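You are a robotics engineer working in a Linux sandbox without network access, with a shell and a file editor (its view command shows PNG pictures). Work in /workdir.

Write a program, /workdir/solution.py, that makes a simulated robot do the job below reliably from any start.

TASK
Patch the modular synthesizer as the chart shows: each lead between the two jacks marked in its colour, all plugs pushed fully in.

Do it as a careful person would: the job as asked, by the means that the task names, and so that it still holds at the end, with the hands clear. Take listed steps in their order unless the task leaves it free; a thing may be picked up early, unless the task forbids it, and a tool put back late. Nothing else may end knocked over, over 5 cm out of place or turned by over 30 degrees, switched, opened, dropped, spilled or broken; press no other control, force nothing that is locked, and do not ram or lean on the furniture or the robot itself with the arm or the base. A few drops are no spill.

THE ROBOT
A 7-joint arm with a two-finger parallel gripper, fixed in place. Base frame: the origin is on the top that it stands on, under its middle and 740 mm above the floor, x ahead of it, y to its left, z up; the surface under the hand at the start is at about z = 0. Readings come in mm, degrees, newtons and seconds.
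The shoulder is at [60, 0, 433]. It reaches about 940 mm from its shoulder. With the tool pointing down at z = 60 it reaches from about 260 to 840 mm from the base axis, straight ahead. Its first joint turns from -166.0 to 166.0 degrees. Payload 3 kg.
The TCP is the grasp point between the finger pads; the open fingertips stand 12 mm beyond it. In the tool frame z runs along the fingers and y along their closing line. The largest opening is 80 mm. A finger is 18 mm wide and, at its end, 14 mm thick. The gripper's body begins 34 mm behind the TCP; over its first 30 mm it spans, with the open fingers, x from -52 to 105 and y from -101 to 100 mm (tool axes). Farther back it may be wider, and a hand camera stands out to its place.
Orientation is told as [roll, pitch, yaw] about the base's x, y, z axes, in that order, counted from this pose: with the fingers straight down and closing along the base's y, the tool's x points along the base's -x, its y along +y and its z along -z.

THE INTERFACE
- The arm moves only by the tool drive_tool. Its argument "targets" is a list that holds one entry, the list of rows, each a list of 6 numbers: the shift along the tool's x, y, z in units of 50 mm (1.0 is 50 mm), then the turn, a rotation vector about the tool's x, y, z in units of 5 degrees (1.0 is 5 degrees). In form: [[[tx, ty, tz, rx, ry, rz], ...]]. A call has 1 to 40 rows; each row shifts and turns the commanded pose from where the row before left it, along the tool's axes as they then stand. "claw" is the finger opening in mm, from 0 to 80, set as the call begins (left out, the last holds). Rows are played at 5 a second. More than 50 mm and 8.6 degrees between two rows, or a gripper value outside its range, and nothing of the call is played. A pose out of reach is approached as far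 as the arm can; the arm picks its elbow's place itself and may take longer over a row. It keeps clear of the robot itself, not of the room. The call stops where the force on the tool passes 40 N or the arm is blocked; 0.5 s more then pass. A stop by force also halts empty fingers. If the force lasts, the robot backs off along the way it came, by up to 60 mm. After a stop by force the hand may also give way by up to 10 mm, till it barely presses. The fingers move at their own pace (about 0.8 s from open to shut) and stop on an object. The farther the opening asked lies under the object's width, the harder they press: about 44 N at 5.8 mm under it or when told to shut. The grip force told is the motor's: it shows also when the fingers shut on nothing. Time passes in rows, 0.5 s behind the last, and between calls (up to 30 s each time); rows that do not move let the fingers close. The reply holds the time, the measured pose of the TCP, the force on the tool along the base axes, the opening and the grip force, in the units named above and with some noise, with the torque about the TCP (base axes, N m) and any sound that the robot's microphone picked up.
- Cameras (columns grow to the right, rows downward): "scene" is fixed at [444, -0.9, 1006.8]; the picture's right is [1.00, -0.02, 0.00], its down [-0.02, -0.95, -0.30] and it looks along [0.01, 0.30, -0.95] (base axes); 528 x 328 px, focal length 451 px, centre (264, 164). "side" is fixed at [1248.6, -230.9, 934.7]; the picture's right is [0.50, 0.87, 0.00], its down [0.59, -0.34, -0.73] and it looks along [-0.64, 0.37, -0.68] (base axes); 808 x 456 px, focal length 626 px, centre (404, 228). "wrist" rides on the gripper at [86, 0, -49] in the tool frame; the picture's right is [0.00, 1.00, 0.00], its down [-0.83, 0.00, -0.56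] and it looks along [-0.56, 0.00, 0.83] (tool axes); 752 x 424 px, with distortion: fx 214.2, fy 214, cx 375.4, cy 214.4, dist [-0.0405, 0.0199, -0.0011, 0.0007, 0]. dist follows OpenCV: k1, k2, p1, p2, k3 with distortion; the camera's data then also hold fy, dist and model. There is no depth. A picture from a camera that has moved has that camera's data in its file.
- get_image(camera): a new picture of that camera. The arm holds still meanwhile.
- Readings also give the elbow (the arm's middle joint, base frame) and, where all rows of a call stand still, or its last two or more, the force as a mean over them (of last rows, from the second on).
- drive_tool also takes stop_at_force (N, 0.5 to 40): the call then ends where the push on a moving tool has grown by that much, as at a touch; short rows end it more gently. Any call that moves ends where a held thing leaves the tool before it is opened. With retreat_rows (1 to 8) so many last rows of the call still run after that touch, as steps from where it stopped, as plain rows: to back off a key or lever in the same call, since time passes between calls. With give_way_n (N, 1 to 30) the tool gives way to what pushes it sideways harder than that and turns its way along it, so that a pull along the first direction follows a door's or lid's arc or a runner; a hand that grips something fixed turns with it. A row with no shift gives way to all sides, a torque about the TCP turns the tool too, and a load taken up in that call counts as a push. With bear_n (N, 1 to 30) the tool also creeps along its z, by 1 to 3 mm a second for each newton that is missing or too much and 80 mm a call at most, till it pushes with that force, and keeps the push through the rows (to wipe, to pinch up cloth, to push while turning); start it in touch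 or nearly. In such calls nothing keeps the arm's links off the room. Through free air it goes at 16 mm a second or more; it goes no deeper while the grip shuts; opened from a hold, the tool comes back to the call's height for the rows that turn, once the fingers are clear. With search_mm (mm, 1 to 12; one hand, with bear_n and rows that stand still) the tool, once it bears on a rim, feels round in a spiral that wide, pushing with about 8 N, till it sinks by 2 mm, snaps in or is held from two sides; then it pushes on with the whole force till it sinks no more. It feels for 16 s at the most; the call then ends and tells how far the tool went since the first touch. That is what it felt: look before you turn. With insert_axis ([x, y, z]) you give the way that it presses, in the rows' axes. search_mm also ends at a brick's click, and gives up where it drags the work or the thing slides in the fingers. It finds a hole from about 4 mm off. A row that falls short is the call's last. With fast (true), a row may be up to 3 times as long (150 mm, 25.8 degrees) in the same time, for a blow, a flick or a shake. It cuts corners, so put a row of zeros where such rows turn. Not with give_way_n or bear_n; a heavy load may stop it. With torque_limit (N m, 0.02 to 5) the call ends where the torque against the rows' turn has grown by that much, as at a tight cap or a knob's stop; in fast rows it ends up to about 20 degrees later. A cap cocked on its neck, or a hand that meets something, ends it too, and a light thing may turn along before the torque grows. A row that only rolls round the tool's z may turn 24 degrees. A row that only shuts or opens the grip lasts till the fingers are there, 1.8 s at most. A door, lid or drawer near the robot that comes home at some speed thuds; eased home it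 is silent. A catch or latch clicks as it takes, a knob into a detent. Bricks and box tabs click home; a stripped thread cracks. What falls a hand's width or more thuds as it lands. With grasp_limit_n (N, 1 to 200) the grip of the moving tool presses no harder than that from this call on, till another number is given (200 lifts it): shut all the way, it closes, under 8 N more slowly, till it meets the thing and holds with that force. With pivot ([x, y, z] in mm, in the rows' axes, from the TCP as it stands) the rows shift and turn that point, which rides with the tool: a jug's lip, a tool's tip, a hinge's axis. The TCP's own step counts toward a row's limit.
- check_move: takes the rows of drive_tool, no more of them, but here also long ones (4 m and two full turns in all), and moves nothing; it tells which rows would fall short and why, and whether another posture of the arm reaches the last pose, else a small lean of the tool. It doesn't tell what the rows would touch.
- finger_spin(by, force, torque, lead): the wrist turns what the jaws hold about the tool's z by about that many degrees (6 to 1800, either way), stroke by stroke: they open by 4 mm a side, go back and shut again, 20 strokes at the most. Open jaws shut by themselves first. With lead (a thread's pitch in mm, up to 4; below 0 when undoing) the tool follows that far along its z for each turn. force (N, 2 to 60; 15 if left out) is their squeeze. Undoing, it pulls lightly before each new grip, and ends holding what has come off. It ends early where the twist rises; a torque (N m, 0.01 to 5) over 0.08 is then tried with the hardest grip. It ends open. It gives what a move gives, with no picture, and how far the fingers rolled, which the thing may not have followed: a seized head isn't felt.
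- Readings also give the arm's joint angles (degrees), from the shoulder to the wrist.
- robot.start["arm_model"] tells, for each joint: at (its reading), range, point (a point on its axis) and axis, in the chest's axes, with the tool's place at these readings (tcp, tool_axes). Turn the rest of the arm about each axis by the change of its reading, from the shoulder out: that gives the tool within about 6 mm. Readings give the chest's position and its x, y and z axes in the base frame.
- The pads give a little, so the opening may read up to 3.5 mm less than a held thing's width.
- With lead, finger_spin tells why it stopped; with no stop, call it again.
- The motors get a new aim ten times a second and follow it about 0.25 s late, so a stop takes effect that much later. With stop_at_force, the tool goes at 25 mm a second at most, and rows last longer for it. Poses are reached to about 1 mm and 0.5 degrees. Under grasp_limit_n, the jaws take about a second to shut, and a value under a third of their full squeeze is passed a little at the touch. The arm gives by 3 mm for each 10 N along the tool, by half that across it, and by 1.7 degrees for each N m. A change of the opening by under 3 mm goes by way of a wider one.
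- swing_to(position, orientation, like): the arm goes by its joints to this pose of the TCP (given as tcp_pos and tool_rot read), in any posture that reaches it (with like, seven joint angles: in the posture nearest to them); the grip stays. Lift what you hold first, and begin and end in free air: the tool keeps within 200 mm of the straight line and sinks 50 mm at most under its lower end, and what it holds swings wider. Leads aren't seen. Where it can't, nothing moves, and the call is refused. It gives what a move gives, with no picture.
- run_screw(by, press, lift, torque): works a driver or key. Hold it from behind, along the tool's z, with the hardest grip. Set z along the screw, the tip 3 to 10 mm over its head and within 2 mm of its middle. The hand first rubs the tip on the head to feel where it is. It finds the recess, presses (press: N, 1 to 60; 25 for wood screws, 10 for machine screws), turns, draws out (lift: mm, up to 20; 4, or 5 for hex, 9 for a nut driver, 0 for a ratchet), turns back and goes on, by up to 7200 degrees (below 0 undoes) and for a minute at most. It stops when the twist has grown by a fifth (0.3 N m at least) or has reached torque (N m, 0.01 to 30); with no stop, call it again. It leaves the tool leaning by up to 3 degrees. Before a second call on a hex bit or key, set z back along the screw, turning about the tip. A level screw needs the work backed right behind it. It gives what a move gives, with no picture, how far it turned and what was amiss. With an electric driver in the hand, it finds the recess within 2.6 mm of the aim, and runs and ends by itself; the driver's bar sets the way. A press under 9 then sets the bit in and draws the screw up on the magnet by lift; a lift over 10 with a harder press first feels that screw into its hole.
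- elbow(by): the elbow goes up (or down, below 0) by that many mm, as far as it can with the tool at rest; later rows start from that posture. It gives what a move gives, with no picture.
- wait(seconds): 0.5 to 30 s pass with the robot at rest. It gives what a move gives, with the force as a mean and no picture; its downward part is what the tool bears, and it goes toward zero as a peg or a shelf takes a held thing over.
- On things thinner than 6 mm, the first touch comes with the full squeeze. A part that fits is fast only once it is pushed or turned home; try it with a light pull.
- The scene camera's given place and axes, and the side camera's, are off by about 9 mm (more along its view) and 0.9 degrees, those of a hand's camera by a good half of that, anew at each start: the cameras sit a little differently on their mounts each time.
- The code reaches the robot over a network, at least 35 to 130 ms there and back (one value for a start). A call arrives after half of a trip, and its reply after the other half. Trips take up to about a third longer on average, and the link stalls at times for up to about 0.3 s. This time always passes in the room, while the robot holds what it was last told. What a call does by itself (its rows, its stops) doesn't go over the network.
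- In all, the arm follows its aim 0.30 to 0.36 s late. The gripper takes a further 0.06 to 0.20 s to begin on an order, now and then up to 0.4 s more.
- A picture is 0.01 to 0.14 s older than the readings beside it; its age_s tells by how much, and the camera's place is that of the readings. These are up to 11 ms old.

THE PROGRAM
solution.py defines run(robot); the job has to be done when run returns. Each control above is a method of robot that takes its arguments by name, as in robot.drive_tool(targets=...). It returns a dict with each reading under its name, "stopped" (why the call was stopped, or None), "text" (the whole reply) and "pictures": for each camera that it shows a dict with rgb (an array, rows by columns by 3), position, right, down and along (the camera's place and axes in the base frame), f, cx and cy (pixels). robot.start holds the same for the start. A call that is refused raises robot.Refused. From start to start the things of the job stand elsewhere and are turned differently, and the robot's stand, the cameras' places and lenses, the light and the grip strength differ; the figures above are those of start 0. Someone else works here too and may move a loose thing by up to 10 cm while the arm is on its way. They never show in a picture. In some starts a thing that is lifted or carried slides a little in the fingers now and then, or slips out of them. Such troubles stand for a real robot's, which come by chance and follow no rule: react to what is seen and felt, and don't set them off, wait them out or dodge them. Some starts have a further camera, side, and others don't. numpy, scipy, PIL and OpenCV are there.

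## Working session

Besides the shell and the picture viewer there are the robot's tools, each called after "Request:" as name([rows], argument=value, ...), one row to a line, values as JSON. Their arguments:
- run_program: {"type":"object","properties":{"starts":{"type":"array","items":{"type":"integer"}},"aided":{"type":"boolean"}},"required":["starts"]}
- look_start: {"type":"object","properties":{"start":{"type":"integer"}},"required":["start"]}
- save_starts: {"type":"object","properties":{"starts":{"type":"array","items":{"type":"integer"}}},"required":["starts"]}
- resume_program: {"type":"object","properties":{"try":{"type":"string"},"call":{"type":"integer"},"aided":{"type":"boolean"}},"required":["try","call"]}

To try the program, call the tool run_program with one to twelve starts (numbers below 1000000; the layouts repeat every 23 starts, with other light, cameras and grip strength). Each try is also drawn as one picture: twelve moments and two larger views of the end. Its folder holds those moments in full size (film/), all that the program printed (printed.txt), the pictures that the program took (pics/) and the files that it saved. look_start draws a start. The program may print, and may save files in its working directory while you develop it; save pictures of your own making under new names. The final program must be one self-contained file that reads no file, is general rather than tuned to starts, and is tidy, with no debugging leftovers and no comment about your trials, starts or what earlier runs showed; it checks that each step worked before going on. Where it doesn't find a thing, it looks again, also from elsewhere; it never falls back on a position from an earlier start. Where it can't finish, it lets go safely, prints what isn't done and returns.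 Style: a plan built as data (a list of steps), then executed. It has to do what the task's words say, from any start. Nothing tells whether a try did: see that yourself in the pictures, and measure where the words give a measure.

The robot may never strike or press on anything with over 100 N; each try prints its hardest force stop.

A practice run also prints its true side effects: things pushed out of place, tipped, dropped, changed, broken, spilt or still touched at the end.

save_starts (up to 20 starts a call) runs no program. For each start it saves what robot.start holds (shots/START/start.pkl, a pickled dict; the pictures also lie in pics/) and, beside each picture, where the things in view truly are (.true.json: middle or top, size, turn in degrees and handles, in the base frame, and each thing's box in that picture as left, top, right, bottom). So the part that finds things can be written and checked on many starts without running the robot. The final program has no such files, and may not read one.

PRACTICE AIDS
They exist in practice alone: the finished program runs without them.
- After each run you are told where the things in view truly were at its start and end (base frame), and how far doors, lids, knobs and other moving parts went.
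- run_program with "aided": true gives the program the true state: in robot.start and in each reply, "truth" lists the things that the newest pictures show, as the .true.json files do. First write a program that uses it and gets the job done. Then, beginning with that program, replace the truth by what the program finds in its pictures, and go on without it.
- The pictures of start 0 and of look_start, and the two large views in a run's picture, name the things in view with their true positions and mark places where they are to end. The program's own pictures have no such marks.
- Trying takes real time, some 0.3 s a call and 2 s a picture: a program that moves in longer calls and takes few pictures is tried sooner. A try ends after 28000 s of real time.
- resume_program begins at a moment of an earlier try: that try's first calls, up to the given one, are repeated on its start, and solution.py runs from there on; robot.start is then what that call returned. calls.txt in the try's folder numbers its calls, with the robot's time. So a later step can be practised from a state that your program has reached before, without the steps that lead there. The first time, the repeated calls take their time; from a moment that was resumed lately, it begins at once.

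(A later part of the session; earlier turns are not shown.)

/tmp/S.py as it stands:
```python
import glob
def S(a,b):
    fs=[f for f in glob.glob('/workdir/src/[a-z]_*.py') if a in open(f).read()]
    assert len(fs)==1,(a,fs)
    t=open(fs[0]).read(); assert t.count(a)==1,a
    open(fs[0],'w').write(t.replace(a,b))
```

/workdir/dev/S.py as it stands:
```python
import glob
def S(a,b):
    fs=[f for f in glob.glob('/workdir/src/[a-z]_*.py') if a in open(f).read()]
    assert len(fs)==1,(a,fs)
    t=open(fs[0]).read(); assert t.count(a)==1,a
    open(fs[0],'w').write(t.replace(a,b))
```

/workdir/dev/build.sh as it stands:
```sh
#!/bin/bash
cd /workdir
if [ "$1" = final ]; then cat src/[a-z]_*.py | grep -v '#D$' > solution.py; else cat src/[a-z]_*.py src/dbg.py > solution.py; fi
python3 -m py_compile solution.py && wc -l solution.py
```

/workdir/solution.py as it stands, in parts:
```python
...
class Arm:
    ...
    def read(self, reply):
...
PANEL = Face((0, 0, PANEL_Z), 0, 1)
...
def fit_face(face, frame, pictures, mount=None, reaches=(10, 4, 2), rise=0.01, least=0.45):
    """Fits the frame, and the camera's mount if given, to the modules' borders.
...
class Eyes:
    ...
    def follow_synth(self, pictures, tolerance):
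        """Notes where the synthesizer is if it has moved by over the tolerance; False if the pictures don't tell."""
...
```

```bash
cd /workdir && sed -n 1001,1420p solution.py
```

```text
    @cached_property
    def approach(self):
        return [self.pose.shifted(rise * UP).eased(near, 705) for rise, near in ((80, 228), (50, 224), (20, 0))]


def opening_for(radius, skew):
    """How far the fingers open to come down over a lead that runs askew between them."""
    return (2 * radius + 19 * abs(np.sin(np.radians(skew))) + 4) / np.cos(np.radians(skew)) + 5.5


def fingertips_at(point, floor, heading, tilt):
    """Pose over the point in which the fingertips touch the floor."""
    height = 12 * np.cos(np.radians(tilt)) + 9 * abs(np.sin(np.radians(tilt))) + 0.3
    return aimed(level(point, floor + height), heading, tilt)


def places_on(plugs, backs=(15, 7, 22)):
    return [(plug.behind(back), plug.heading, plug) for plug in plugs for back in backs]


def lying_apart(plugs):
    """The plugs that have no other plug's metal tip beside them."""
    return [plug for plug in plugs
            if all(length(other.behind(-10) - plug.behind(17)) > 23 for other in plugs if other is not plug)]


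class Hand(Arm):
    """The arm, keeping clear of what is on the bench."""

    def __init__(self, robot, bench):
        super().__init__(robot)
        self.bench = bench
        self.holding = None         # the grasp in use
        self.tied_to = None         # where the other end of the held lead is plugged in
        self.failed = []            # poses in which taking hold has failed

    def way_to(self, goal, opening, height=0.0, step=40.0):
        """Poses that lead up, over and down to the goal, clear of everything; None if there are none."""
        def by_way_of(z):
            over = [pose if pose.at[2] >= z else replace(pose, at=level(pose.at, z)).eased() for pose in (start, goal)]
            return curve(start, over[0], step) + curve(*over, step) + curve(over[1], goal, step)

        bench, start = self.bench, self.pose
        margin = min(20, *(bench.clearance(pose, opening) for pose in (start, goal))) - 3
        heights = [height] + [z for z in (130, 190, 260, 330, 400) if z > height]
        if bench.crosses_cords(by_way_of(height)):
            heights.sort(key=lambda z: z < ARCH_Z)
        return first(poses for poses in map(by_way_of, heights)
                     if bench.is_clear(poses, opening, margin) and self.stays_slack(poses))

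    def stays_slack(self, poses):
        if self.tied_to is None:
            return True
        spans = length(np.array([pose.at for pose in [self.pose] + poses]) - self.tied_to)
        return spans.max() < max(spans[0] + 10, CORD_LENGTH - 25)

    def can_reach(self, opening, goal, *further, height=0.0):
        poses = self.way_to(goal, opening, height)
        return poses is not None and self.reaches(poses + list(further))

    def travel(self, goal, opening=None, height=0.0, **options):
        """Goes to the goal by way of this height at least, or backs off if it is stopped.

        With an opening given, the hand is empty.
        """
        if opening is not None:
            options["claw"] = opening
        for may_untwist in (True, False):
            poses = self.way_to(goal, max(opening or 0, self.opening), height, 25 if opening is None else 40)
            if poses and self.reaches(poses):
                break
            if not (poses and may_untwist and self.untwist(anyway=True)):
                raise Trouble("there is no clear way to a pose")
        way = [self.pose] + poses
        if not self.follow(poses, rest=1, **options):
            trouble = Trouble(f"the hand was stopped on its way ({self.stopped})")
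            passed = length([pose.at - self.pose.at for pose in way]).argmin()
            self.follow(way[passed::-1][:7])
            raise trouble

    def untwist(self, anyway=False):
        """If the arm is twisted, swings it straight in free air. Returns whether it has moved."""
        bench, pose, joints = self.bench, self.pose, self.joints
        if not (anyway or self.is_twisted()) or pose.at[2] < 50:
            return False
        goal = Pose(level(pose.at, max(pose.at[2], 130)), pose.heading, 0).reaching_out()
        for _ in range(40):
            if bench.overreach(goal):
                goal = goal.shifted(15 * toward(heading_of(bench.open_place - goal.at))).reaching_out()
        goal = bench.raised_clear(goal, self.opening, 27)
        if not (bench.is_clear(line(pose, goal, 20), self.opening, 8) and self.stays_slack([goal])):
            return False
        if not self.swing(goal) and self.reaches(line(self.pose, goal)) and self.go(goal, 25):
            self.swing(goal)
        return self.joints != joints

    def go_home(self):
        """Takes the empty hand high up before the synthesizer."""
        angle = azimuth(self.bench.open_place)
        self.travel(aimed(level(SHOULDER, 400) + 480 * toward(angle), angle + 180, 0), 80, 250)

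    def is_open(self, grasp, litter=6, further=()):
        """Whether the hand can come down to this grasp, and go on through further poses."""
        if grasp.pose.bend < LEAST_BEND or not 225 < grasp.pose.stretch < 705:
            return False
        if any(length(pose.at - grasp.pose.at) < 12 and abs(pose.axes - grasp.pose.axes).max() < 0.4
               for pose in self.failed):
            return False
        poses = [*grasp.approach, grasp.pose.shifted(5 * UP * bool(self.bench.floor(grasp.pose.at))), *further]
        return (self.bench.is_clear(poses[3:] + poses[:3], grasp.opening, 4) and self.bench.litter(grasp) <= litter
                and self.can_reach(grasp.opening, *poses, height=self.height_for(grasp.pose)))

    def height_for(self, goal):
        return 150 if length(level(goal.at - self.pose.at)) > 100 else 0

    def leaning_grasp(self, colour, plug):
        """The grasp from which this plug can be plugged in, if there is one."""
        point = plug.behind(HOLD_BEHIND)
        if abs(plug.pitch) < 10 and point[2] - self.bench.floor(point) < 11:
            floor = max(point[2] - BODY_RADIUS, self.bench.floor(point))
            for skew, lean in product((0, 9, -9, 18, -18, 27, -27), (LEAN, LEAN - 4)):
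                pose = fingertips_at(point, floor, plug.heading + skew, min(lean + plug.pitch, LEAN + 1))
                grasp = Grasp(colour, pose, opening_for(BODY_RADIUS, skew), plug.heading, plug)
                if self.is_open(grasp):
                    return grasp
        return None

    def any_grasp(self, colour, places, skews=(0, 20, 35, 48), litter=6):
        """The squarest grasp at any of these places, each a point, a heading and a plug or None."""
        for skew, (point, heading, plug), tilt in product(skews, places, (0, 18, 35, -12, 46, -22)):
            for turn in dict.fromkeys((skew, -skew, 180 + skew, 180 - skew)):
                off_centre = 2.5 * np.sign(tilt) * toward(heading + turn) if plug else 0
                pose = fingertips_at(point - off_centre, max(self.bench.floor(point), point[2] - 12),
                                     heading + turn, tilt)
                grasp = Grasp(colour, pose, opening_for(BODY_RADIUS if plug else CORD_RADIUS, skew), heading, plug)
                if self.is_open(grasp, litter):
                    return grasp
        return None

    def come_down(self, grasp):
        """Brings the hand down to a grasp, till the fingertips touch."""
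        pose, (high, _, low) = grasp.pose, grasp.approach
        self.travel(high, grasp.opening, self.height_for(pose))
        if not self.follow(line(high, low, 5) + line(low, pose.shifted(6 * UP), 5), stop_at_force=5):
            raise Trouble("the hand met something above the lead")
        raised = pose.at[2] - fingertips_at(pose.at, self.bench.floor(pose.at), 0, pose.tilt).at[2]
        self.go(pose.shifted((-2.5 if raised > 3 else -5) * UP), 0.7, stop_at_force=2.5)

    def take(self, grasp):
        """Takes hold, and comes back up the same way. Returns the pose in which the fingers shut."""
        self.failed.append(grasp.pose)
        self.come_down(grasp)
        self.shut_on(grasp)
        self.failed.clear()
        shut_at, (high, _, low) = self.pose, grasp.approach
        self.follow(line(shut_at, low, 10) + line(low, high, 12))
        return shut_at

    def shut_on(self, grasp):
        self.grip(0)
        if self.stopped:
            self.grip(0)
        if not 0.4 < self.opening < 11:
            raise Trouble("the fingers missed the lead")
        self.holding = grasp
        if self.bench.anchor(grasp.colour) is not None:
            self.tied_to = self.bench.jack(self.bench.anchor(grasp.colour)) + 35 * UP

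    def release(self, opening):
        self.grip(opening)
        self.holding = self.tied_to = None

    def set_down(self):
        """Lowers what is held till it or the fingers touch something, and lets go."""
        lowest = fingertips_at(self.pose.at, self.bench.floor(self.pose.at) + 1, 0, self.pose.tilt).at
        with suppress(Trouble):
            self.go(replace(self.pose, at=lowest), 3, stop_at_force=2.5)
        self.release(22)
        self.go(self.pose.shifted(45 * UP), 20)


# ---------------------------------------------------------------- looking

class Eyes:
    """Takes pictures with the wrist camera, and notes on the bench what they show."""

    def __init__(self, hand):
        self.hand, self.bench = hand, hand.bench
        self.mount = np.zeros(9)
        self.pictures = []          # the latest pictures of the table

    def snap(self):
        reply = self.hand.robot.get_image(camera="wrist")
        return Picture(reply["pictures"]["wrist"], self.hand.opening, self.mount)

    def look(self, views):
        """Pictures from those views that can be reached; each is the camera's place, a heading and a tilt."""
        pictures = []
        for eye, heading, tilt in views:
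            pose = aimed(eye, heading, tilt, CAMERA_IN_TOOL).eased()
            try:
                self.hand.travel(self.bench.raised_clear(pose, 80, 25).eased(), 80, 170)
            except Trouble:
                continue
            pictures.append(self.snap())
        if not pictures:
            raise Trouble("no view can be reached")
        return pictures

    def look_at(self, frame, views):
        """Pictures from views that are given in a thing's own frame."""
        return self.look([(frame.to_base(eye), frame.yaw + heading, tilt) for eye, heading, tilt in views])

    def look_down(self, eyes):
        """Takes new pictures of the table. Returns whether they show the synthesizer."""
        self.pictures = self.look([(eye, azimuth(eye) + 180, 28) for eye in eyes])
        return self.follow_synth(self.pictures, 3.5)

    def find_synth(self):
        """Looks round from high up until the synthesizer shows."""
        hand, bench = self.hand, self.bench
        hand.follow(curve(hand.pose, Pose(level(hand.pose.at, 400), hand.pose.heading, 0).eased()))
        for angle in sorted((25, -40), key=lambda angle: abs(angle - azimuth(hand.pose.at))) + [0, -75, 60, 100, -110]:
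            hand.follow(curve(hand.pose, aimed(level(SHOULDER, 400) + 400 * toward(angle), angle + 180, 20)), rest=1)
            synth = locate_face(PANEL, [self.snap()], (16, 10, 6), rise=10)
            if synth:
                bench.synth = replace(synth, z=0.0)
                bench.table = TableMap(bench.synth)
                bench.update()
                return
        raise Lost("the synthesizer is not to be seen")

    def find_chart(self):
        for aside in (0, 120, -120):
            self.pictures = self.look_at(self.bench.synth, [((aside, -110, 340), -90, -28)])
            self.bench.chart = locate_face(DRAWING, self.pictures, (16, 10, 6), rise=10, least=0.3)
            if self.bench.chart:
                self.bench.update()
                return
        raise Trouble("the chart is not to be seen")

    def calibrate(self):
        """Measures the panel and the camera's mount together, from views all round."""
        bench = self.bench
        for height in (210, 250, 230):
            pictures = self.look_at(bench.synth, [((0, -150, height), -90, -10), ((20, -40, height), -5, 30),
                                                  ((0, -40, height + 100), -100, 25), ((-20, -40, height), -185, 30)])
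            if fit := fit_mount(bench.synth, pictures):
                bench.synth, self.mount = fit
                bench.home = bench.synth
                bench.update()
                return
            self.find_synth()
        raise Trouble("the panel could not be measured")

    def read_chart(self):
        """Notes which jacks bear a dot of which colour in the chart's drawing."""
        bench, picture = self.bench, self.pictures[0]
        dots = JACKS[:, None] + np.array(list(product((-2, 0, 2), repeat=2)))
        for aside in (80, -80, 0):
            picture.correct(self.mount)
            bench.chart = locate_face(DRAWING, [picture]) or bench.chart
            bench.update()
            cover, shows = picture.sample(picture.cover, DRAWING.to_base(bench.chart, dots))
            marks = (cover * shows[..., None]).mean(1) > 0.5
            if (marks.sum(0) == 2).all():
                bench.patch = {colour: np.flatnonzero(marked).tolist() for colour, marked in enumerate(marks.T)}
                return
            picture, = self.look_at(bench.chart, [((aside, -310, 320), -90, -25)])
        raise Trouble("the chart could not be read")

    def follow_synth(self, pictures, tolerance):
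        """Notes where the synthesizer is if it has moved by over the tolerance; False if the pictures don't tell."""
        bench = self.bench
        synth = fit_face(PANEL, bench.synth, pictures, reaches=(6, 2))[0] or locate_face(PANEL, pictures)
        if synth and length(PANEL.to_base(synth, JACKS) - PANEL.to_base(bench.synth, JACKS)).max() > tolerance:
            bench.synth = synth
            bench.update()
        return synth is not None

    def check_synth(self):
        """Looks whether the synthesizer has been moved."""
        for eye in ((30, -130, 350), (130, -60, 420), (-80, -60, 420), (0, -60, 270), (60, -200, 300)):
            if self.look_down([self.bench.synth.to_base(eye)]):
                return
        raise Lost("the synthesizer is not to be seen")

    def jacks_in(self, picture):
        """Where the jacks are for the arm in its present posture, or None if the picture doesn't tell."""
        synth = self.follow_synth([picture], 3) and fit_face(PANEL, self.bench.synth, [picture], None, (6, 2, 2), 3)[0]
        return PANEL.to_base(synth, JACKS) if synth else None

    def survey(self):
        """Maps the whole table anew."""
        bench = self.bench
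        self.look_down(bench.synth.to_base([(-240, -110, 330), (-230, 60, 370), (230, 60, 370), (300, -150, 330),
                                            (0, -210, 330)]))
        bench.table = TableMap(bench.synth)
        bench.table.add_leads(self.pictures, bench.synth, bench.solids)
        bench.table.add_clutter(self.pictures, bench.solids)
        bench.update()

    def trace_cords(self, middle):
        """For each colour, the points in the space round this place at which most views show that colour."""
        bench = self.bench
        eyes = level(middle, 330) + 70 * toward(azimuth(middle)) + 140 * toward(np.arange(0, 360, 60))
        pictures = self.look([(eye, azimuth(middle) + 180, 45) for eye in eyes])
        voxels = level(middle) + np.moveaxis(np.mgrid[-240:241:3, -190:171:3, 2:170:3], 0, -1) @ bench.synth.axes
        votes = np.zeros(voxels.shape[:3] + (len(COLOURS),), np.int8)
        for picture in pictures:
            cover, shows = picture.sample(picture.cover, voxels)
            votes += np.where(cover > 0.3, 1, -1) * shows[..., None]
        in_open = ((bench.off_case(voxels) + (voxels[..., 2] > PANEL_Z) > 0)
                   & (bench.chart.from_base(voxels)[..., 1] < -100))
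        return [voxels[in_open & (votes[..., colour] >= 3)] for colour in range(len(COLOURS))]

    @staticmethod
    def measure_plug(pictures, colour, guess):
        plug, match = fit_plug(pictures, colour, guess, np.diag([3, 3, 1.5]), [10 * UP, 6 * toward(guess.heading + 90)])
        return plug.settled() if match > 0.79 else None

    def loose_plugs(self, colour):
        """The lead's loose plugs that the latest pictures show."""
        bench, plugs = self.bench, []
        anchor = bench.anchor(colour)
        for rough in sorted(bench.table.plugs(colour), key=lambda plug: bench.floor(plug.behind(12))):
            floor = bench.floor(rough.behind(12))
            guess = Plug(level(rough.shoulder, floor + BODY_RADIUS), rough.way)
            pictures = [picture for picture in self.pictures if bench.shows(picture, guess.behind([2, 22]))]
            pictures.sort(key=lambda picture: length(picture.eye - guess.shoulder))
            plug = pictures and self.measure_plug(pictures[:2], colour, guess)
            if plug and not (floor and anchor is not None and length(plug.behind(12) - bench.jack(anchor)) < 60):
                plugs.append(plug)
        return plugs[:len(bench.open_jacks(colour))]

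    def find_plugs(self, colour, near):
        """The lead's loose plugs: looks near a place first, and over the whole table if that fails."""
        bench = self.bench
        if near is not None:
            self.look_down([level(near, 300) + aside * toward(azimuth(near) + 90) for aside in (-55, 55)])
            bench.table.cover[..., colour] = 0
            bench.table.add_leads(self.pictures, bench.synth, bench.solids)
            plugs = self.loose_plugs(colour)
            if plugs and not bench.floor(plugs[0].behind(12)):
                return plugs
        self.survey()
        return self.loose_plugs(colour)

    def close_look(self, colour, grasp):
        """The plug as two near pictures show it."""
        pictures = []
        for aside in (40, -40):
            pose = grasp.pose.shifted(75 * UP + aside * grasp.pose.axes[:, 1]).eased(230, 700)
            self.hand.travel(self.bench.raised_clear(pose, 50, 10), 50, 0 if pictures else 150)
            pictures.append(self.snap())
        plug = self.measure_plug(pictures, colour, grasp.plug)
        if plug is None:
            raise Trouble("the plug is no longer where it was")
        return plug

    def plug_in_hand(self, picture, colour, held):
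        """How the plug sits in the fingers now, in tool axes."""
        pose = self.hand.pose
        guess, across = held.in_base(pose), pose.axes[:, 1]
        plug, match = fit_plug([picture], colour, guess, [4 * guess.way, 0.3 * across],
                               [0.5 * np.cross(guess.way, across)])
        if match < 0.6 or self.hand.opening < 5:
            raise Trouble("the plug has shifted in the fingers")
        return plug.in_tool(pose)

    @staticmethod
    def gap_at(picture, colour, place):
        """How far a plug stands off the jack at this place; NaN if the picture shows no plug there."""
        plug, match = fit_plug([picture], colour, Plug(place, -UP), [3 * UP, picture.axes[:, 0]], [])
        gap = plug.shoulder[2] - place[2]
        return gap if match > 0.6 and gap > -2 else np.nan


# ---------------------------------------------------------------- carrying a lead

HOIST_Z = 580.0                     # height at which a lead hangs clear of everything
TOUCH_DOWN_Z = CORD_LENGTH + 60     # height at which its lower plug is about to touch the table


def way_out(hand, catch):
    """Poses that draw the held cord up at the case's edge, so as not to drag the case, and off a corner.

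    The tool leans so that the held plug points upward, if the arm's reach allows it.
    """
    def cost(poses):
        upward = (poses[0].tilt - grasp.pose.tilt) * (-1 if grasp.flip else 1)
        cramp = lack(min(pose.stretch for pose in poses), (290, 225)).sum() + 2 * bench.overreach(poses[-1])
        turning = 0.1 * abs(poses[0].heading - hand.pose.heading) + np.ptp([pose.heading for pose in poses])
        return cramp + turning + (lack(upward, 45) if grasp.plug else 0.2 * abs(upward))

    bench, grasp = hand.bench, hand.holding
    foot = bench.synth.to_base(catch.spot + 14 * catch.outward)
    along_edge = np.sign(catch.spot) * np.eye(3)[abs(catch.outward[:2]).argmin()] @ bench.synth.axes
    lowest = np.clip(length(level(grasp.pose.at) - foot), min(hand.pose.at[2], 300), 300)
    points = [level(foot, z) + min(20 + z - lowest, catch.past_corner) * along_edge
              for z in np.arange(lowest, 480, 5.0)]
    turns = product((hand.pose.heading, azimuth(foot) + 180), (0, -15, 20, 35, 45, 55))
    for poses in sorted(([aimed(point, *turn) for point in points] for turn in turns), key=cost):
        poses = [bench.raised_clear(pose.eased(225, 705), 10, 4) for pose in line(hand.pose, poses[0], 5) + poses]
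        if hand.reaches(poses):
            return poses
    raise Trouble("there is no room to draw the cord out")


def draw_out(hand, catch, slack, patience=2.5):
    """Draws the held cord from under the case stroke by stroke, easing off by `slack` whenever it is taut.

    If it stays taut then, the case hangs on it: it is let down and put back, and False is returned.
    Once the sideways pulls add up to `patience`, it goes on straight up from where they point to.
    """
    def is_taut_at(index):
        nonlocal now
        way = np.sign(index - now)
        if way and not hand.follow([poses[step] for step in range(now + way, index + way, way)],
                                   rest=3, stop_at_force=25):
```

```bash
cd /workdir && sed -n 1421,1790p solution.py
```

```text
            raise Trouble(f"the cord did not come out from under the case ({hand.stopped})")
        now = index
        return length(hand.force) > 2.5

    poses, now, sideways = [hand.pose] + way_out(hand, catch), 0, 0.0
    for top in filter(is_taut_at, np.linspace(0, len(poses) - 1, len(poses) // 7 + 1).astype(int)[1:]):
        felt = hand.bench.catch_along(hand.pose.at, hand.force)
        sideways += max(length(hand.force[:2]) - 1.2, 0)
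        if is_taut_at(max(top - slack // 5, 0)):
            is_taut_at(0)
            hand.set_down()
            return False
        if sideways > patience:
            return draw_out(hand, felt, slack, 2 * patience)
    return True


def hoist(hand):
    """Lifts the held lead till all of it hangs free."""
    bench = hand.bench
    if hand.pose.at[2] < 280:
        middle = np.vstack([bench.table.lead(hand.holding.colour), hand.pose.at]).mean(0)
        hand.travel(bench.raised_clear(Pose(level(middle, 300), hand.pose.heading, 0).eased(), 10, 20), height=130)
    hand.travel(Pose(level(hand.pose.at, HOIST_Z), hand.pose.heading, 0).eased())
    hand.untwist()


def lower_along(hand, track, last):
    """Lowers a hanging lead onto a track, ending in the pose `last`; False if the arm cannot."""
    heights = np.linspace(TOUCH_DOWN_Z, last.at[2], len(track))
    poses = [replace(last, at=level(point, z)).eased() for point, z in zip(track, heights)]
    top = replace(last, at=level(track[0], HOIST_Z)).eased()
    if not (hand.bench.is_clear(poses, 10, 5) and hand.can_reach(10, top, *poses)):
        return False
    hand.travel(top)
    if not (hand.go(poses[0].shifted(30 * UP), 20, rest=5) and hand.follow(poses)):
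        raise Trouble(f"the lead could not be lowered ({hand.stopped})")
    hand.bench.table.expect(hand.holding.colour, track)
    return True


def lay_out(hand):
    """Lifts the held lead clear and lays it out in the open. Returns the place."""
    colour = hand.holding.colour
    track = hand.bench.track_for(colour)
    hoist(hand)
    for turn in (0, -30, 30, -60, 60, -90, 90):
        last = aimed(level(track[-1], 45), heading_of(track[-1] - track[-5]) + hand.holding.flip + turn, 0)
        if hand.bench.clearance(last.shifted(-32 * UP), 22) > 5 and lower_along(hand, track, last):
            hand.set_down()
            hand.bench.tried.append((colour, track[-1]))
            return track[len(track) // 3:].mean(0)
    raise Trouble("there is no room to lay the lead out")


def trail_toward(hand, jack):
    """Lifts the held lead clear and lets its other plug down in the open before a jack. Returns the place."""
    bench = hand.bench
    track = bench.track_from(hand.holding.colour, jack, 305)[:5:-1]
    track += np.outer(np.linspace(0, 1, len(track)) ** 2,
                      level(bench.jack(jack)) + 90 * toward(bench.front) - track[-1])
    hoist(hand)
    for turn in (0, -30, -60):
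        if lower_along(hand, track, aimed(level(track[-1], 210), bench.front + turn, 0)):
            return track[4]
    raise Trouble("there is no room to let the other plug down")


def carry_past(hand, plug, jack):
    """Brings the held plug between the lead's other plug and a jack, so that the cord keeps off the panel."""
    pose = aimed(level(0.7 * plug.shoulder + 0.3 * hand.bench.jack(jack), 150), hand.bench.front, 0).eased(270)
    if hand.can_reach(10, pose):
        hand.travel(pose)


def stretch_out(hand):
    """Draws the held end of a half plugged lead away from its jack, and puts it down. Returns the place."""
    if length(hand.force) > 4:
        raise Trouble("the cord is taut")
    bench, grasp = hand.bench, hand.holding
    jack = bench.anchor(grasp.colour)
    track = bench.track_from(grasp.colour, jack, 320)
    outward = heading_of(track[-1] - track[-2])
    bench.tried.append((grasp.colour, track[-1]))
    hand.untwist()
    for turn, tilt in product((0, -30, 30, -60, 60), (grasp.pose.tilt, 0, 25)):
        last = aimed(level(track[-1 if grasp.plug else -5], 35), outward + grasp.flip + turn, tilt)
        midway = bench.raised_clear(replace(last, at=level(track[11], 90)), 10, 15).eased()
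        if (last.bend > LEAST_BEND and bench.clearance(last.shifted(-20 * UP), 22) > 5
                and hand.can_reach(10, midway, *curve(midway, last), height=90)):
            hand.travel(midway, height=90, stop_at_force=5)
            if not hand.follow(curve(midway, last, 5), stop_at_force=2.5):
                hand.go(hand.pose.shifted(-30 * toward(outward)), 10)
            hand.set_down()
            return track[-4]
    raise Trouble("there is no room to put the plug down")


def find_stroke(hand, colour):
    """Where the shut fingertips can come down behind a lead, and the stroke that drags it toward the open."""
    bench = hand.bench
    points = bench.table.lead(colour)
    points = points[np.unique(points // 9, axis=0, return_index=True)[1]]
    gaps = bench.off_case(points)
    for point in points[abs(gaps - 0.8 * gaps.max(initial=0)).argsort()[:40]]:
        way = toward(heading_of(bench.open_place - point))
        for aside, tilt, heading in product((0, 8, -8), (0, 25, 40, 49), range(0, 360, 8)):
            behind = point - 17 * way + aside * np.cross(UP, way)
            start = Grasp(colour, fingertips_at(behind, 0, heading, tilt), 0, heading)
            if hand.is_open(start, 35, [start.pose.shifted(distance * way) for distance in (25, 50, 75, 100)]):
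                return start, 100 * way
    return None


def rake(hand, start, stroke):
    hand.come_down(start)
    hand.go(hand.pose.shifted(1.2 * UP))
    hand.go(hand.pose.shifted(stroke), 4, stop_at_force=16)
    hand.go(hand.pose.shifted(45 * UP), 20)


def sweep(hand, points, rises, force, beyond=(0, 0, 0)):
    """Draws the shut fingers over the points and on `beyond` them, up to this force.

    They keep to the first of the `rises` at which they have room; False if there is none.
    """
    for rise, tilt, heading in product(rises, (0, 20, 35), range(0, 360, 15)):
        start = Grasp(0, aimed(points[0] + rise * UP, heading, tilt), 0, heading)
        poses = [start.pose.shifted(point - points[0]) for point in points]
        last = poses[-1].shifted(beyond)
        if hand.is_open(start, np.inf, poses) and hand.can_reach(0, *start.approach, *poses, last, height=150):
            hand.travel(start.approach[0], 0, 150)
            with suppress(Trouble):
                if hand.go(start.pose, 5, stop_at_force=4):
                    hand.follow(through([hand.pose, *poses, last], 3), stop_at_force=force)
            hand.go(hand.pose.drawn_back(90).shifted(-0.1 * np.array(beyond)).eased(), 5, stop_at_force=force)
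            return True
    return False


# ---------------------------------------------------------------- at a jack

HELD_WAY = np.array([np.cos(np.radians(LEAN)), 0.0, np.sin(np.radians(LEAN))])
WELL_HELD = Plug(HOLD_BEHIND * HELD_WAY + (-7.2, 0.0, 7.5), HELD_WAY)       # in tool axes, after a leaning grasp
SEATED_GAP = 4.8        # the most by which a plug that is fully in seems to stand off the panel


class Socket:
    """The hand's work at one jack. `held` is the plug in tool axes."""

    def __init__(self, eyes, colour, jack, held=WELL_HELD):
        self.eyes, self.hand, self.bench = eyes, eyes.hand, eyes.bench
        self.colour, self.jack, self.held = colour, jack, held
        self.place, self.heading = self.bench.jack(jack), self.bench.front

    def pose(self, depth, ahead=0.0, aside=0.0, heading=None):
        """Pose that holds the plug upright with its tip so deep in the jack, or that far off it."""
        heading = self.heading if heading is None else heading
        tilt = -heading_of(self.held.way[::-2]) + 0.6 * np.degrees(ahead / (HOLD_BEHIND + TIP_LENGTH))
        tip = self.place - depth * UP + ahead * toward(heading) + aside * toward(heading + 90)
        return aimed(tip, heading, tilt, self.held.behind(-TIP_LENGTH))

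    def depth(self):
        return self.place[2] - self.hand.pose.to_base(self.held.behind(-TIP_LENGTH))[2]

    def sides(self):
        """The headings from which the hand has room at the jack, the best first."""
        costs = {}
        for turn in range(-60, 73, 4):
            pose = self.pose(TIP_LENGTH, heading=self.bench.front + turn)
            room = self.bench.clearance(pose, 14)
            if pose.bend > LEAST_BEND - 15 and 228 < pose.stretch < WRIST_FAR and room > -1.5:
                costs[pose.heading] = (abs(turn) + 2 * lack(pose.bend, LEAST_BEND + 3) + 1.5 * lack(pose.stretch, 250)
                                       + 5 * lack(room, 4))
        return sorted(costs, key=costs.get)

    def hover(self, opening):
        """Goes over the jack, turned as for plugging in."""
        hand, bench = self.hand, self.bench
        self.place = bench.jack(self.jack)
        sides = self.sides()
        for heading in sides[:1]:
            before = aimed(self.place + 40 * toward(heading) + 105 * UP, heading, -15)
            hand.travel(bench.raised_clear(before.eased(), 30, 15), opening, 150)
            hand.untwist()
        for self.heading in sides:
            over, seated = self.pose(-65), self.pose(TIP_LENGTH, ahead=-3)
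            if hand.can_reach(opening or 10, over, seated.drawn_back(50), seated.shifted(-8 * UP)):
                hand.travel(over, opening)
                return
        raise Trouble("the hand cannot get at the jack")

    def sight(self, opening=None):
        """Hovers over the jack and measures it from there. Returns the picture."""
        for rise in (0, 40, 80):
            self.hover(opening)
            if rise:
                self.hand.go(self.hand.pose.shifted(rise * UP).eased(), 20, rest=1)
            picture = self.eyes.snap()
            jacks = self.eyes.jacks_in(picture)
            if jacks is not None and length(jacks[self.jack] - self.place) < 15:
                self.place = jacks[self.jack]
                return picture
        raise Trouble("the synthesizer is not where it was")

    def slide_in(self, depth):
        """Comes in along the fingers till the plug's tip is at this depth."""
        hand, pose = self.hand, self.pose(depth)
        if not (hand.go(pose.drawn_back(45), 15) and hand.go(pose, 5, stop_at_force=8)):
            raise Trouble("something is in the way before the jack")

    def bring_plug(self):
        self.held = self.eyes.plug_in_hand(self.sight(), self.colour, self.held)
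        self.slide_in(-7)

    def peck(self, ahead, aside):
        """Sets the tip down this far off the jack. Returns how deep it got."""
        hand, above = self.hand, self.pose(-3, ahead, aside)
        for _ in range(3):
            if not hand.go(above, 4, rest=1, stop_at_force=8):
                raise Trouble("something is in the way over the jack")
            if abs(hand.pose.at - above.at)[:2].max() < 0.6:
                break
        hand.go(hand.pose.shifted(-12 * UP), 0.6, stop_at_force=7)
        return self.depth()

    def feel_for_hole(self):
        """Pecks at the jack and, if need be, round it, till the tip sinks in. A dip tells of the hole's rim."""
        spots = [(1.8 * row + 0.9 * (column % 2), 1.4 * column) for row in range(5, -6, -1) for column in (0, -1, 1)]
        depths, middle = {}, (0, 0)
        for _ in range(19):
            narrowness = 3 if middle == (0, 0) else 1.3
            spot = min(set(spots) - set(depths), key=lambda spot: length(np.subtract(spot, middle) * (1, narrowness)))
            depths[spot] = self.peck(*spot)
            if depths[spot] > 5.5:
                return
            if depths[spot] > np.median(list(depths.values())) + 1:
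                middle = spot
            self.hand.go(self.hand.pose.shifted((depths[spot] + 3) * UP))
        raise Trouble("the tip did not find the hole")

    def push_home(self):
        hand, snaps = self.hand, self.hand.snaps
        for _ in range(2):
            hand.go(hand.pose.shifted((self.depth() - TIP_LENGTH - 5.5) * UP), 1, stop_at_force=17)
            if self.depth() > TIP_LENGTH - 1.2:
                break
        if hand.snaps > snaps:
            self.bench.snapped.add(self.jack)

    def pull_out(self):
        """Draws the plug out till its tip is just over the panel, and looks how it is held."""
        self.hand.go(self.hand.pose.shifted((self.depth() + 8) * UP), 2, stop_at_force=25)
        self.held = self.eyes.plug_in_hand(self.eyes.snap(), self.colour, self.held)

    def grip_at(self, depth):
        """Shuts the fingers on the plug as it stands in the jack, about so deep."""
        self.held = WELL_HELD
        self.hand.go(self.pose(depth), 2, rest=1, stop_at_force=8)
        self.hand.shut_on(Grasp(self.colour, replace(self.hand.pose, tilt=LEAN), 16, self.heading,
                                Plug(self.place, -UP)))

    def comb(self, *spots):
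        """Draws the tip over the panel through these spots by the jack, to push a cord out of the way."""
        hand = self.hand
        poses = [self.pose(-0.6).shifted(ahead * toward(self.heading) + aside * toward(self.heading + 90))
                 for ahead, aside in spots]
        hand.follow(through([hand.pose, poses[0].shifted(9 * UP), *poses], 3), stop_at_force=3.5)
        hand.go(hand.pose.shifted(16 * UP), 5)
        hand.go(self.pose(-16), 5, stop_at_force=4)

    def drape_back(self):
        """Lifts the cord off the panel and lets it down behind the jacks."""
        hand, bench = self.hand, self.bench
        for back, rise, tilt in ((0, 60, hand.pose.tilt), (0, 230, -15), (85, 180, -15), (70, 90, -15)):
            pose = aimed(self.place - back * toward(bench.front) + rise * UP, self.heading, tilt).eased()
            if bench.clearance(pose, 10) > 8 and hand.can_reach(10, pose):
                hand.travel(pose)
        self.bring_plug()

    def leave(self):
        """Lets go of the plug and backs off."""
        self.hand.release(15)
        self.hand.go(self.hand.pose.drawn_back(50), 12)
        self.bench.plugged.add(self.jack)
        self.bench.update()

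    def plug_in(self):
        """Brings the held plug to the jack and pushes it in till it snaps. A cord under it keeps it from that."""
        hand = self.hand
        remedies = [partial(self.comb, (26, 0), (0, -9), (-20, 0)), self.drape_back,
                    partial(self.comb, (-16, 0), (0, 9), (45, 0)), self.drape_back, None]
        self.bring_plug()
        for clear_jack in remedies:
            snaps = hand.snaps
            self.feel_for_hole()
            self.push_home()
            if hand.snaps > snaps or not clear_jack:
                break
            hand.release(14)
            self.grip_at(TIP_LENGTH - 2 * CORD_RADIUS)
            self.pull_out()
            clear_jack()
        self.leave()
        if hand.snaps <= snaps and np.isnan(self.eyes.gap_at(self.eyes.snap(), self.colour, self.place)):
            self.bench.plugged.remove(self.jack)
            raise Trouble("the plug did not stay in the jack")

    def take_standing_plug(self, gap=0.0):
        self.bench.plugged.discard(self.jack)
        self.bench.update()
        self.held = WELL_HELD
        try:
            self.sight(16)
            self.slide_in(TIP_LENGTH - gap)
            self.grip_at(TIP_LENGTH - gap)
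        except Trouble:
            self.leave()
            raise

    def press_again(self, gap):
        self.take_standing_plug(gap)
        self.push_home()
        self.leave()

    def unplug(self):
        """Takes the plug out and up; False if another cord comes along."""
        self.take_standing_plug()
        self.bench.snapped.discard(self.jack)
        self.pull_out()
        return self.hand.opening < 9.7 and self.hand.go(self.hand.pose.shifted(220 * UP).eased(), 5, stop_at_force=2.5)


# ---------------------------------------------------------------- the job

class Patcher:
    """The steps that handle the leads. Each looks, acts and looks again until it has worked."""

    def __init__(self, robot):
        self.bench = Bench()
        self.hand = Hand(robot, self.bench)
        self.eyes = Eyes(self.hand)
        self.left_at = {}           # colour: where a loose plug of that lead was left
        self.jams = []              # spots at which a cord has jammed under the case
        self.made_way = []          # each lead that has been moved for another's sake, and that other
        self.touches_stand = False  # whether a cord lies against the robot's stand
        self.unplugged = []         # jacks whose plug has been taken out again

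    def find_plugs(self, colour):
        points = self.bench.table.lead(colour)
        plugs = self.eyes.find_plugs(colour, self.left_at.get(colour, np.median(points, 0) if len(points) else None))
        self.hand.untwist()
        return plugs

    def put_down(self):
        """Puts the held lead where a plug of it is easy to pick up."""
        colour = self.hand.holding.colour
        self.left_at[colour] = (lay_out if self.bench.anchor(colour) is None else stretch_out)(self.hand)

    def let_go(self):
        """Frees the hand after a trouble, putting down what it still holds."""
        hand = self.hand
        if hand.holding and hand.opening > 0.4:
            try:
                if hand.pose.at[2] < PANEL_Z + 65:
                    hand.go(hand.pose.shifted(25 * UP), 3, stop_at_force=20)
                self.put_down()
            except Trouble:
                hand.set_down()
        else:
```

```bash
cd /workdir && sed -n '1791,$p' solution.py
```

```text
            hand.release(max(hand.opening + 4, 16) if hand.opening < 70 else 80)
            with suppress(Trouble):
                hand.go(hand.pose.drawn_back(30), 10, stop_at_force=10)

    def persist(self, colour, attempt, times):
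        """Repeats an attempt on a lead until it returns True."""
        reason = "it keeps lying badly"
        for _ in range(times):
            try:
                if attempt(self.find_plugs(colour)):
                    return
            except Trouble as trouble:
                reason = str(trouble)
                print(f"Setback with the {COLOURS[colour]} lead: {reason}.")
                self.let_go()
                self.eyes.check_synth()
        raise Trouble(reason)

    def is_caught(self, colour):
        return self.bench.catch(colour, self.hand.pose.at) is not None

    def risk_of_pull(self, colour, plug):
        """The risk in pulling a lead from under the case by this plug; it grows with each jam at that spot."""
        catch = self.bench.catch(colour, plug.behind(15))
        if catch is None:
            return 0
        return ((catch.past_corner > 0) + 2 * catch.may_jam
                + 4 * sum(length(catch.spot - spot) < 20 for spot in self.jams))

    def clean_grasp(self, colour, plugs):
        """A grasp on a loose plug, or else on the cord as near to one as may be, that takes nothing else along."""
        def from_end(place):
            return min((length(place[0] - plug.shoulder) for plug in plugs), default=0)

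        bench = self.bench
        cord = [(point, heading, None) for point, heading in sorted(bench.table.cord(colour), key=from_end)
                if bench.off_case(point) > 10]
        if bench.anchor(colour) is not None:
            cord = [(point, heading + 180 * ((plug.shoulder - point) @ toward(heading) < 0), None)
                    for point, heading, _ in cord for plug in plugs if length(point - plug.shoulder) < 110]
        ends = sorted(lying_apart(plugs), key=partial(self.risk_of_pull, colour))
        ends = places_on(ends, PULL_PLACES if self.is_caught(colour) else (15, 7, 22))
        return (self.hand.any_grasp(colour, ends, (0, 20)) or self.hand.any_grasp(colour, cord, (0, 20))
                or self.hand.any_grasp(colour, ends + cord, (35, 48)))

    def lay_anew(self, grasp):
        """Takes a lead, draws it from under the case if need be, and puts it down in the open."""
        catch = self.bench.catch(grasp.colour, grasp.pose.at)
        self.hand.take(grasp)
        if catch and not draw_out(self.hand, catch, 60 if self.jams else 40):
            self.jams.append(catch.spot)
            raise Trouble("the cord jams under the case")
        self.put_down()
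        if catch:
            self.eyes.check_synth()

    def grasp_on_neighbour(self, colour):
        """A grasp on another loose lead that lies on or right beside this one on the table."""
        bench, points = self.bench, self.bench.table.lead(colour)
        lead = cKDTree(points[bench.off_case(points) > 0])
        neighbours = [other for other in bench.patch if other != colour and bench.open_jacks(other)
                      and self.made_way.count((other, colour)) < 2
                      and lead.query(bench.table.lead(other))[0].min(initial=np.inf) < 20]
        grasp = first(self.clean_grasp(other, self.eyes.loose_plugs(other)) for other in neighbours)
        if grasp:
            self.made_way.append((grasp.colour, colour))
        return grasp

    def grasp_aloft(self, colour, plugs):
        """A grasp on a lead whose loose end lies on the case or hangs from it, clear of other cords."""
        def is_apart(place):
            return length((others - place[0])[others[:, 2] > place[0][2] - 12, :2]).min(initial=np.inf) > 13

        bench = self.bench
        cords = self.eyes.trace_cords(bench.synth.to_base((0, -60, 0)))
        others = np.vstack(cords[:colour] + cords[colour + 1:])
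        places = list(filter(is_apart, places_on(plugs) + bench.places_aloft(cords, colour)))
        return self.hand.any_grasp(colour, places, litter=np.inf)

    def rearrange(self, colour, plugs):
        """Does the simplest thing that gets a lead to lie better."""
        hand, bench, anchor = self.hand, self.bench, self.bench.anchor(colour)
        socket = None if anchor is None else Socket(self.eyes, colour, anchor)
        seems_flat = anchor is None and plugs and sum(bench.off_case(bench.table.lead(colour)) == 0) < 150
        if grasp := (self.clean_grasp(colour, plugs) or self.grasp_on_neighbour(colour)
                     or not seems_flat and self.grasp_aloft(colour, plugs)):
            self.lay_anew(grasp)
        elif socket and socket.sides() and self.unplugged.count(anchor) < 2:
            self.unplugged.append(anchor)
            if socket.unplug():
                self.left_at[colour] = trail_toward(hand, anchor)
            socket.plug_in()
        elif grasp := first(hand.any_grasp(colour, places_on(plugs), litter=litter) for litter in (50, 110, np.inf)):
            self.lay_anew(grasp)
        elif stroke := find_stroke(hand, colour):
            rake(hand, *stroke)
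        elif grasp := seems_flat and self.grasp_aloft(colour, plugs):
            self.lay_anew(grasp)
        else:
            hand.failed.clear()
            raise Trouble("the lead cannot be taken anywhere")

    def free(self, colour):
        """Gets a lead out from under the case."""
        def attempt(plugs):
            if not self.is_caught(colour):
                return True
            self.rearrange(colour, plugs)
            return False

        self.persist(colour, attempt, 9)

    def push_back(self, most_shift, most_turn):
        """If the case has been dragged so far along with a cord, pushes it back by its sides."""
        def push(side):
            spot, way = synth.to_base(spots[side]), inward[side]
            return sweep(self.hand, [spot - 20 * way, spot - 8 * way], (26, 42, 54), 25, (shifts[side] + 6) * way)

        bench, useless = self.bench, []
        spots = np.array([(x, y, 0) for x in range(-120, 121, 60) for y in (-83, 83)] + [(-168, 0, 0), (168, 0, 0)])
        for _ in range(8):
            if not bench.has_moved(most_shift, most_turn):
                return
            self.hand.untwist()
            synth = bench.synth
            inward = np.array([-Catch(spot).outward for spot in spots]) @ synth.axes
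            shifts = ((bench.home.to_base(spots) - synth.to_base(spots)) * inward).sum(1)
            shifts[useless] = 0
            side = next((side for side in np.argsort(-shifts) if shifts[side] > 12 and push(side)), None)
            if side is None:
                break
            self.eyes.check_synth()
            if bench.synth is synth:
                useless.append(side)
        raise Trouble("the fingers cannot push it far enough")

    def pick_up(self, colour, grasp):
        """Takes a plug with the tool leaning. Returns it in tool axes."""
        hand = self.hand
        grasp = hand.leaning_grasp(colour, self.eyes.close_look(colour, grasp))
        if grasp is None:
            raise Trouble("the plug cannot be picked up as it lies")
        held = grasp.plug.in_tool(hand.take(grasp))
        return Plug(held.shoulder * (1, 0, 1), held.way * (1, 0, 1) / length(held.way[::2]))

    def can_stay(self, colour, plug, jack):
        """Whether a plug may be left lying while its lead's other plug goes to this jack."""
        bench = self.bench
        return (length(level(plug.shoulder - bench.jack(jack))) < 300
                and bench.awkwardness(level(plug.shoulder)[None], level(plug.way)[None], colour)[0] < 60
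                and not any(bench.table.overlap(other, colour) > 1 for other in bench.patch if other != colour))

    def plug(self, colour, jack):
        """Plugs a loose end of a lead into a jack."""
        def attempt(plugs):
            nonlocal missed
            staying = [plug for plug in plugs if len(plugs) == 2 and self.can_stay(colour, plug, jack)][:1]
            grasps = (self.hand.leaning_grasp(colour, plug)
                      for plug in sorted(lying_apart(plugs), key=lambda plug: plug in staying))
            grasp = None if missed or self.is_caught(colour) else first(grasps)
            missed = grasp is not None
            if grasp is None:
                self.rearrange(colour, plugs)
                return False
            held = self.pick_up(colour, grasp)
            missed = False
            if staying and grasp.plug not in staying:
                self.left_at[colour] = staying[0].shoulder
                carry_past(self.hand, staying[0], jack)
            elif self.bench.anchor(colour) is None:
                self.left_at[colour] = trail_toward(self.hand, jack)
            Socket(self.eyes, colour, jack, held).plug_in()
            return True

        missed = False              # whether the last try at picking a plug up has failed
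        self.persist(colour, attempt, 9)

    def clear_stand(self):
        """Sweeps cords that have come to lie against the robot's stand round to the back of the panel."""
        bench, stand = self.bench, cKDTree(STAND)
        root = min((bench.jack(jack) for jacks in bench.patch.values() for jack in jacks), key=stand.query)
        distance, nearest = stand.query(root)
        if distance > CORD_LENGTH / 2:
            return
        turns = np.sign(wrapped(heading_of(STAND[nearest] - root) - bench.front)) * np.linspace(0, 215, 16)
        for radius in (None, 45, 70, 35, 60):
            if radius and not sweep(self.hand, root + radius * toward(bench.front + turns), (23, 43, 65), 4):
                continue
            cords = np.vstack(self.eyes.trace_cords(root))
            self.touches_stand = sum(stand.query(cords[length((cords - root)[:, :2]) > 12])[0] < 11) > 3
            if not self.touches_stand:
                return
        raise Trouble("a cord keeps falling against it")

    def count_unseated(self):
        """How many of the plugs are not fully in, going by their sounds."""
        return max(len(self.bench.plugged) - self.hand.snaps, 0)

    def inspect(self):
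        """Looks at every plug from the front, notes those that are gone, and plans to press those not fully in."""
        bench, eyes = self.bench, self.eyes
        pictures = eyes.look_at(bench.synth, [((x, -205, 175), -90 + x / 6, -22) for x in (120, 40, -40, -90)])
        views = [(picture, places) for picture in pictures if (places := eyes.jacks_in(picture)) is not None]
        if len(views) < 2:
            raise Trouble("the panel does not show")
        colours = {jack: colour for colour, jacks in bench.patch.items() for jack in jacks}
        gaps = {jack: [eyes.gap_at(picture, colours[jack], places[jack]) for picture, places in views]
                for jack in colours}
        gaps = {jack: np.nanmedian(seen) for jack, seen in gaps.items() if np.isfinite(seen).any()}
        bench.plugged = set(gaps) if self.count_unseated() else bench.plugged | set(gaps)
        bench.update()
        doubtful = sorted(gaps, key=lambda jack: (jack in bench.snapped, -gaps[jack]))[:self.count_unseated()]
        return [Step(f"press the plug in jack {jack + 1} home", Socket(eyes, colours[jack], jack).press_again, (gap,))
                for jack, gap in gaps.items() if gap > SEATED_GAP or jack in doubtful]

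    def upper_first(self):
        """The colours: a lead before those that lie under it, and else those before the synthesizer first."""
        def cost(colours):
            return sum(under[sooner, later] + 0.5 * (remote[sooner] > remote[later])
                       for sooner, later in combinations(colours, 2))

        table, before = self.bench.table, self.bench.synth.to_base((-40, -230, 0))
        under = {(lower, upper): table.overlap(upper, lower) for lower, upper in permutations(self.bench.patch, 2)}
        remote = {colour: length(table.lead(colour) - before).min(initial=1000) for colour in self.bench.patch}
        return min(permutations(self.bench.patch), key=cost)

    def plan_freeing(self):
        return [Step(f"free the {COLOURS[colour]} lead from under the case", self.free, (colour,))
                for colour in self.upper_first() if self.is_caught(colour)]

    def plan_plugging(self):
        """Lead by lead; but a jack that the hand reaches across its right neighbour comes before that one."""
        def is_reached_from_right(jack):
            return any(wrapped(heading - bench.front) > 10
                       for heading in Socket(self.eyes, wanted[jack], jack).sides()[:1])

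        def first_for(jack):
            return first_for(jack - 1) if jack - 1 in early and jack - 1 not in order else jack

        bench, order = self.bench, []
        wanted = {jack: colour for colour in self.upper_first() for jack in bench.open_jacks(colour)}
        early = set(filter(is_reached_from_right, wanted))
        while left := [jack for jack in wanted if jack not in order]:
            second_ends = [jack for done in order[::-1] for jack in left if wanted[jack] == wanted[done]]
            order.append(first_for(([jack for jack in second_ends if first_for(jack) == jack] + second_ends + left)[0]))
        return [Step(f"plug the {COLOURS[wanted[jack]]} lead into jack {jack + 1}", self.plug, (wanted[jack], jack))
                for jack in order]

    def left_undone(self):
        bench = self.bench
        if not bench.patch:
            return ["no lead is plugged in"]
        return ([f"the {COLOURS[colour]} lead is not in jack {jack + 1}"
                 for colour in bench.patch for jack in bench.open_jacks(colour)]
                + ["a plug has not snapped home"] * self.count_unseated()
                + ["a cord lies against the robot's stand"] * int(self.touches_stand)
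                + ["the synthesizer is out of its place"] * int(bench.has_moved(50, 30)))

    def plan_round(self):
        """One go at all that is left undone."""
        return [Step("find the leads", self.eyes.survey),
                Step("see which leads are caught under the case", self.plan_freeing),
                Step("put the synthesizer back", self.push_back, (30, 18)),
                Step("choose the order of the jacks", self.plan_plugging),
                Step("put the synthesizer back", self.push_back, (45, 27)),
                Step("clear the robot's stand", self.clear_stand),
                Step("check the plugs", self.inspect)] if self.left_undone() else []


@dataclass(frozen=True)
class Step:
    """A part of the plan. Its action may return further steps, which are then taken next."""
    name: str
    action: Callable
    arguments: tuple = ()
    vital: bool = False


def execute(plan):
    """Takes the steps in turn; gives up if a vital one fails or the synthesizer is lost from sight."""
    while plan:
        step, *plan = plan
        try:
            plan = (step.action(*step.arguments) or []) + plan
        except Trouble as trouble:
            print(f"Could not {step.name}: {trouble}.")
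            if step.vital or isinstance(trouble, Lost):
                return


def run(robot):
    patcher = Patcher(robot)
    eyes = patcher.eyes
    plan = [Step("find the synthesizer", eyes.find_synth, vital=True),
            Step("find the chart", eyes.find_chart, vital=True),
            Step("measure the panel", eyes.calibrate, vital=True),
            Step("read the chart", eyes.read_chart, vital=True),
            Step("patch the leads", patcher.plan_round),
            Step("patch what is left", patcher.plan_round),
            Step("patch what is still left", patcher.plan_round),
            Step("take the hand clear", patcher.hand.go_home)]
    execute(plan)
    undone = patcher.left_undone()
    print(f"Not done: {'; '.join(undone)}." if undone else "All leads are patched.")
```

```bash
cd /workdir && cat > /tmp/e.py <<'EOF'
exec(open('dev/S.py').read())
S("""        synth = self.follow_synth([picture], 3) and fit_face(PANEL, self.bench.synth, [picture], None, (6, 2, 2), 3)[0]
""","""        self.follow_synth([picture], 3)
        synth = fit_face(PANEL, self.bench.synth, [picture], reaches=(6, 2, 2), rise=3)[0]
""")
EOF
python3 /tmp/e.py && dev/build.sh final && awk 'length>120' solution.py; grep -nE 'note\(|TRUTH|#D|pickle|SHARE|FORCES' solution.py; python3 -c "import solution"; python3 -m pyflakes solution.py 2>&1 | head; cp solution.py old/final12.py; rm -rf old/src12; cp -r src old/src12
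```

```text
2095 solution.py
python3.13: No module named pyflakes
```

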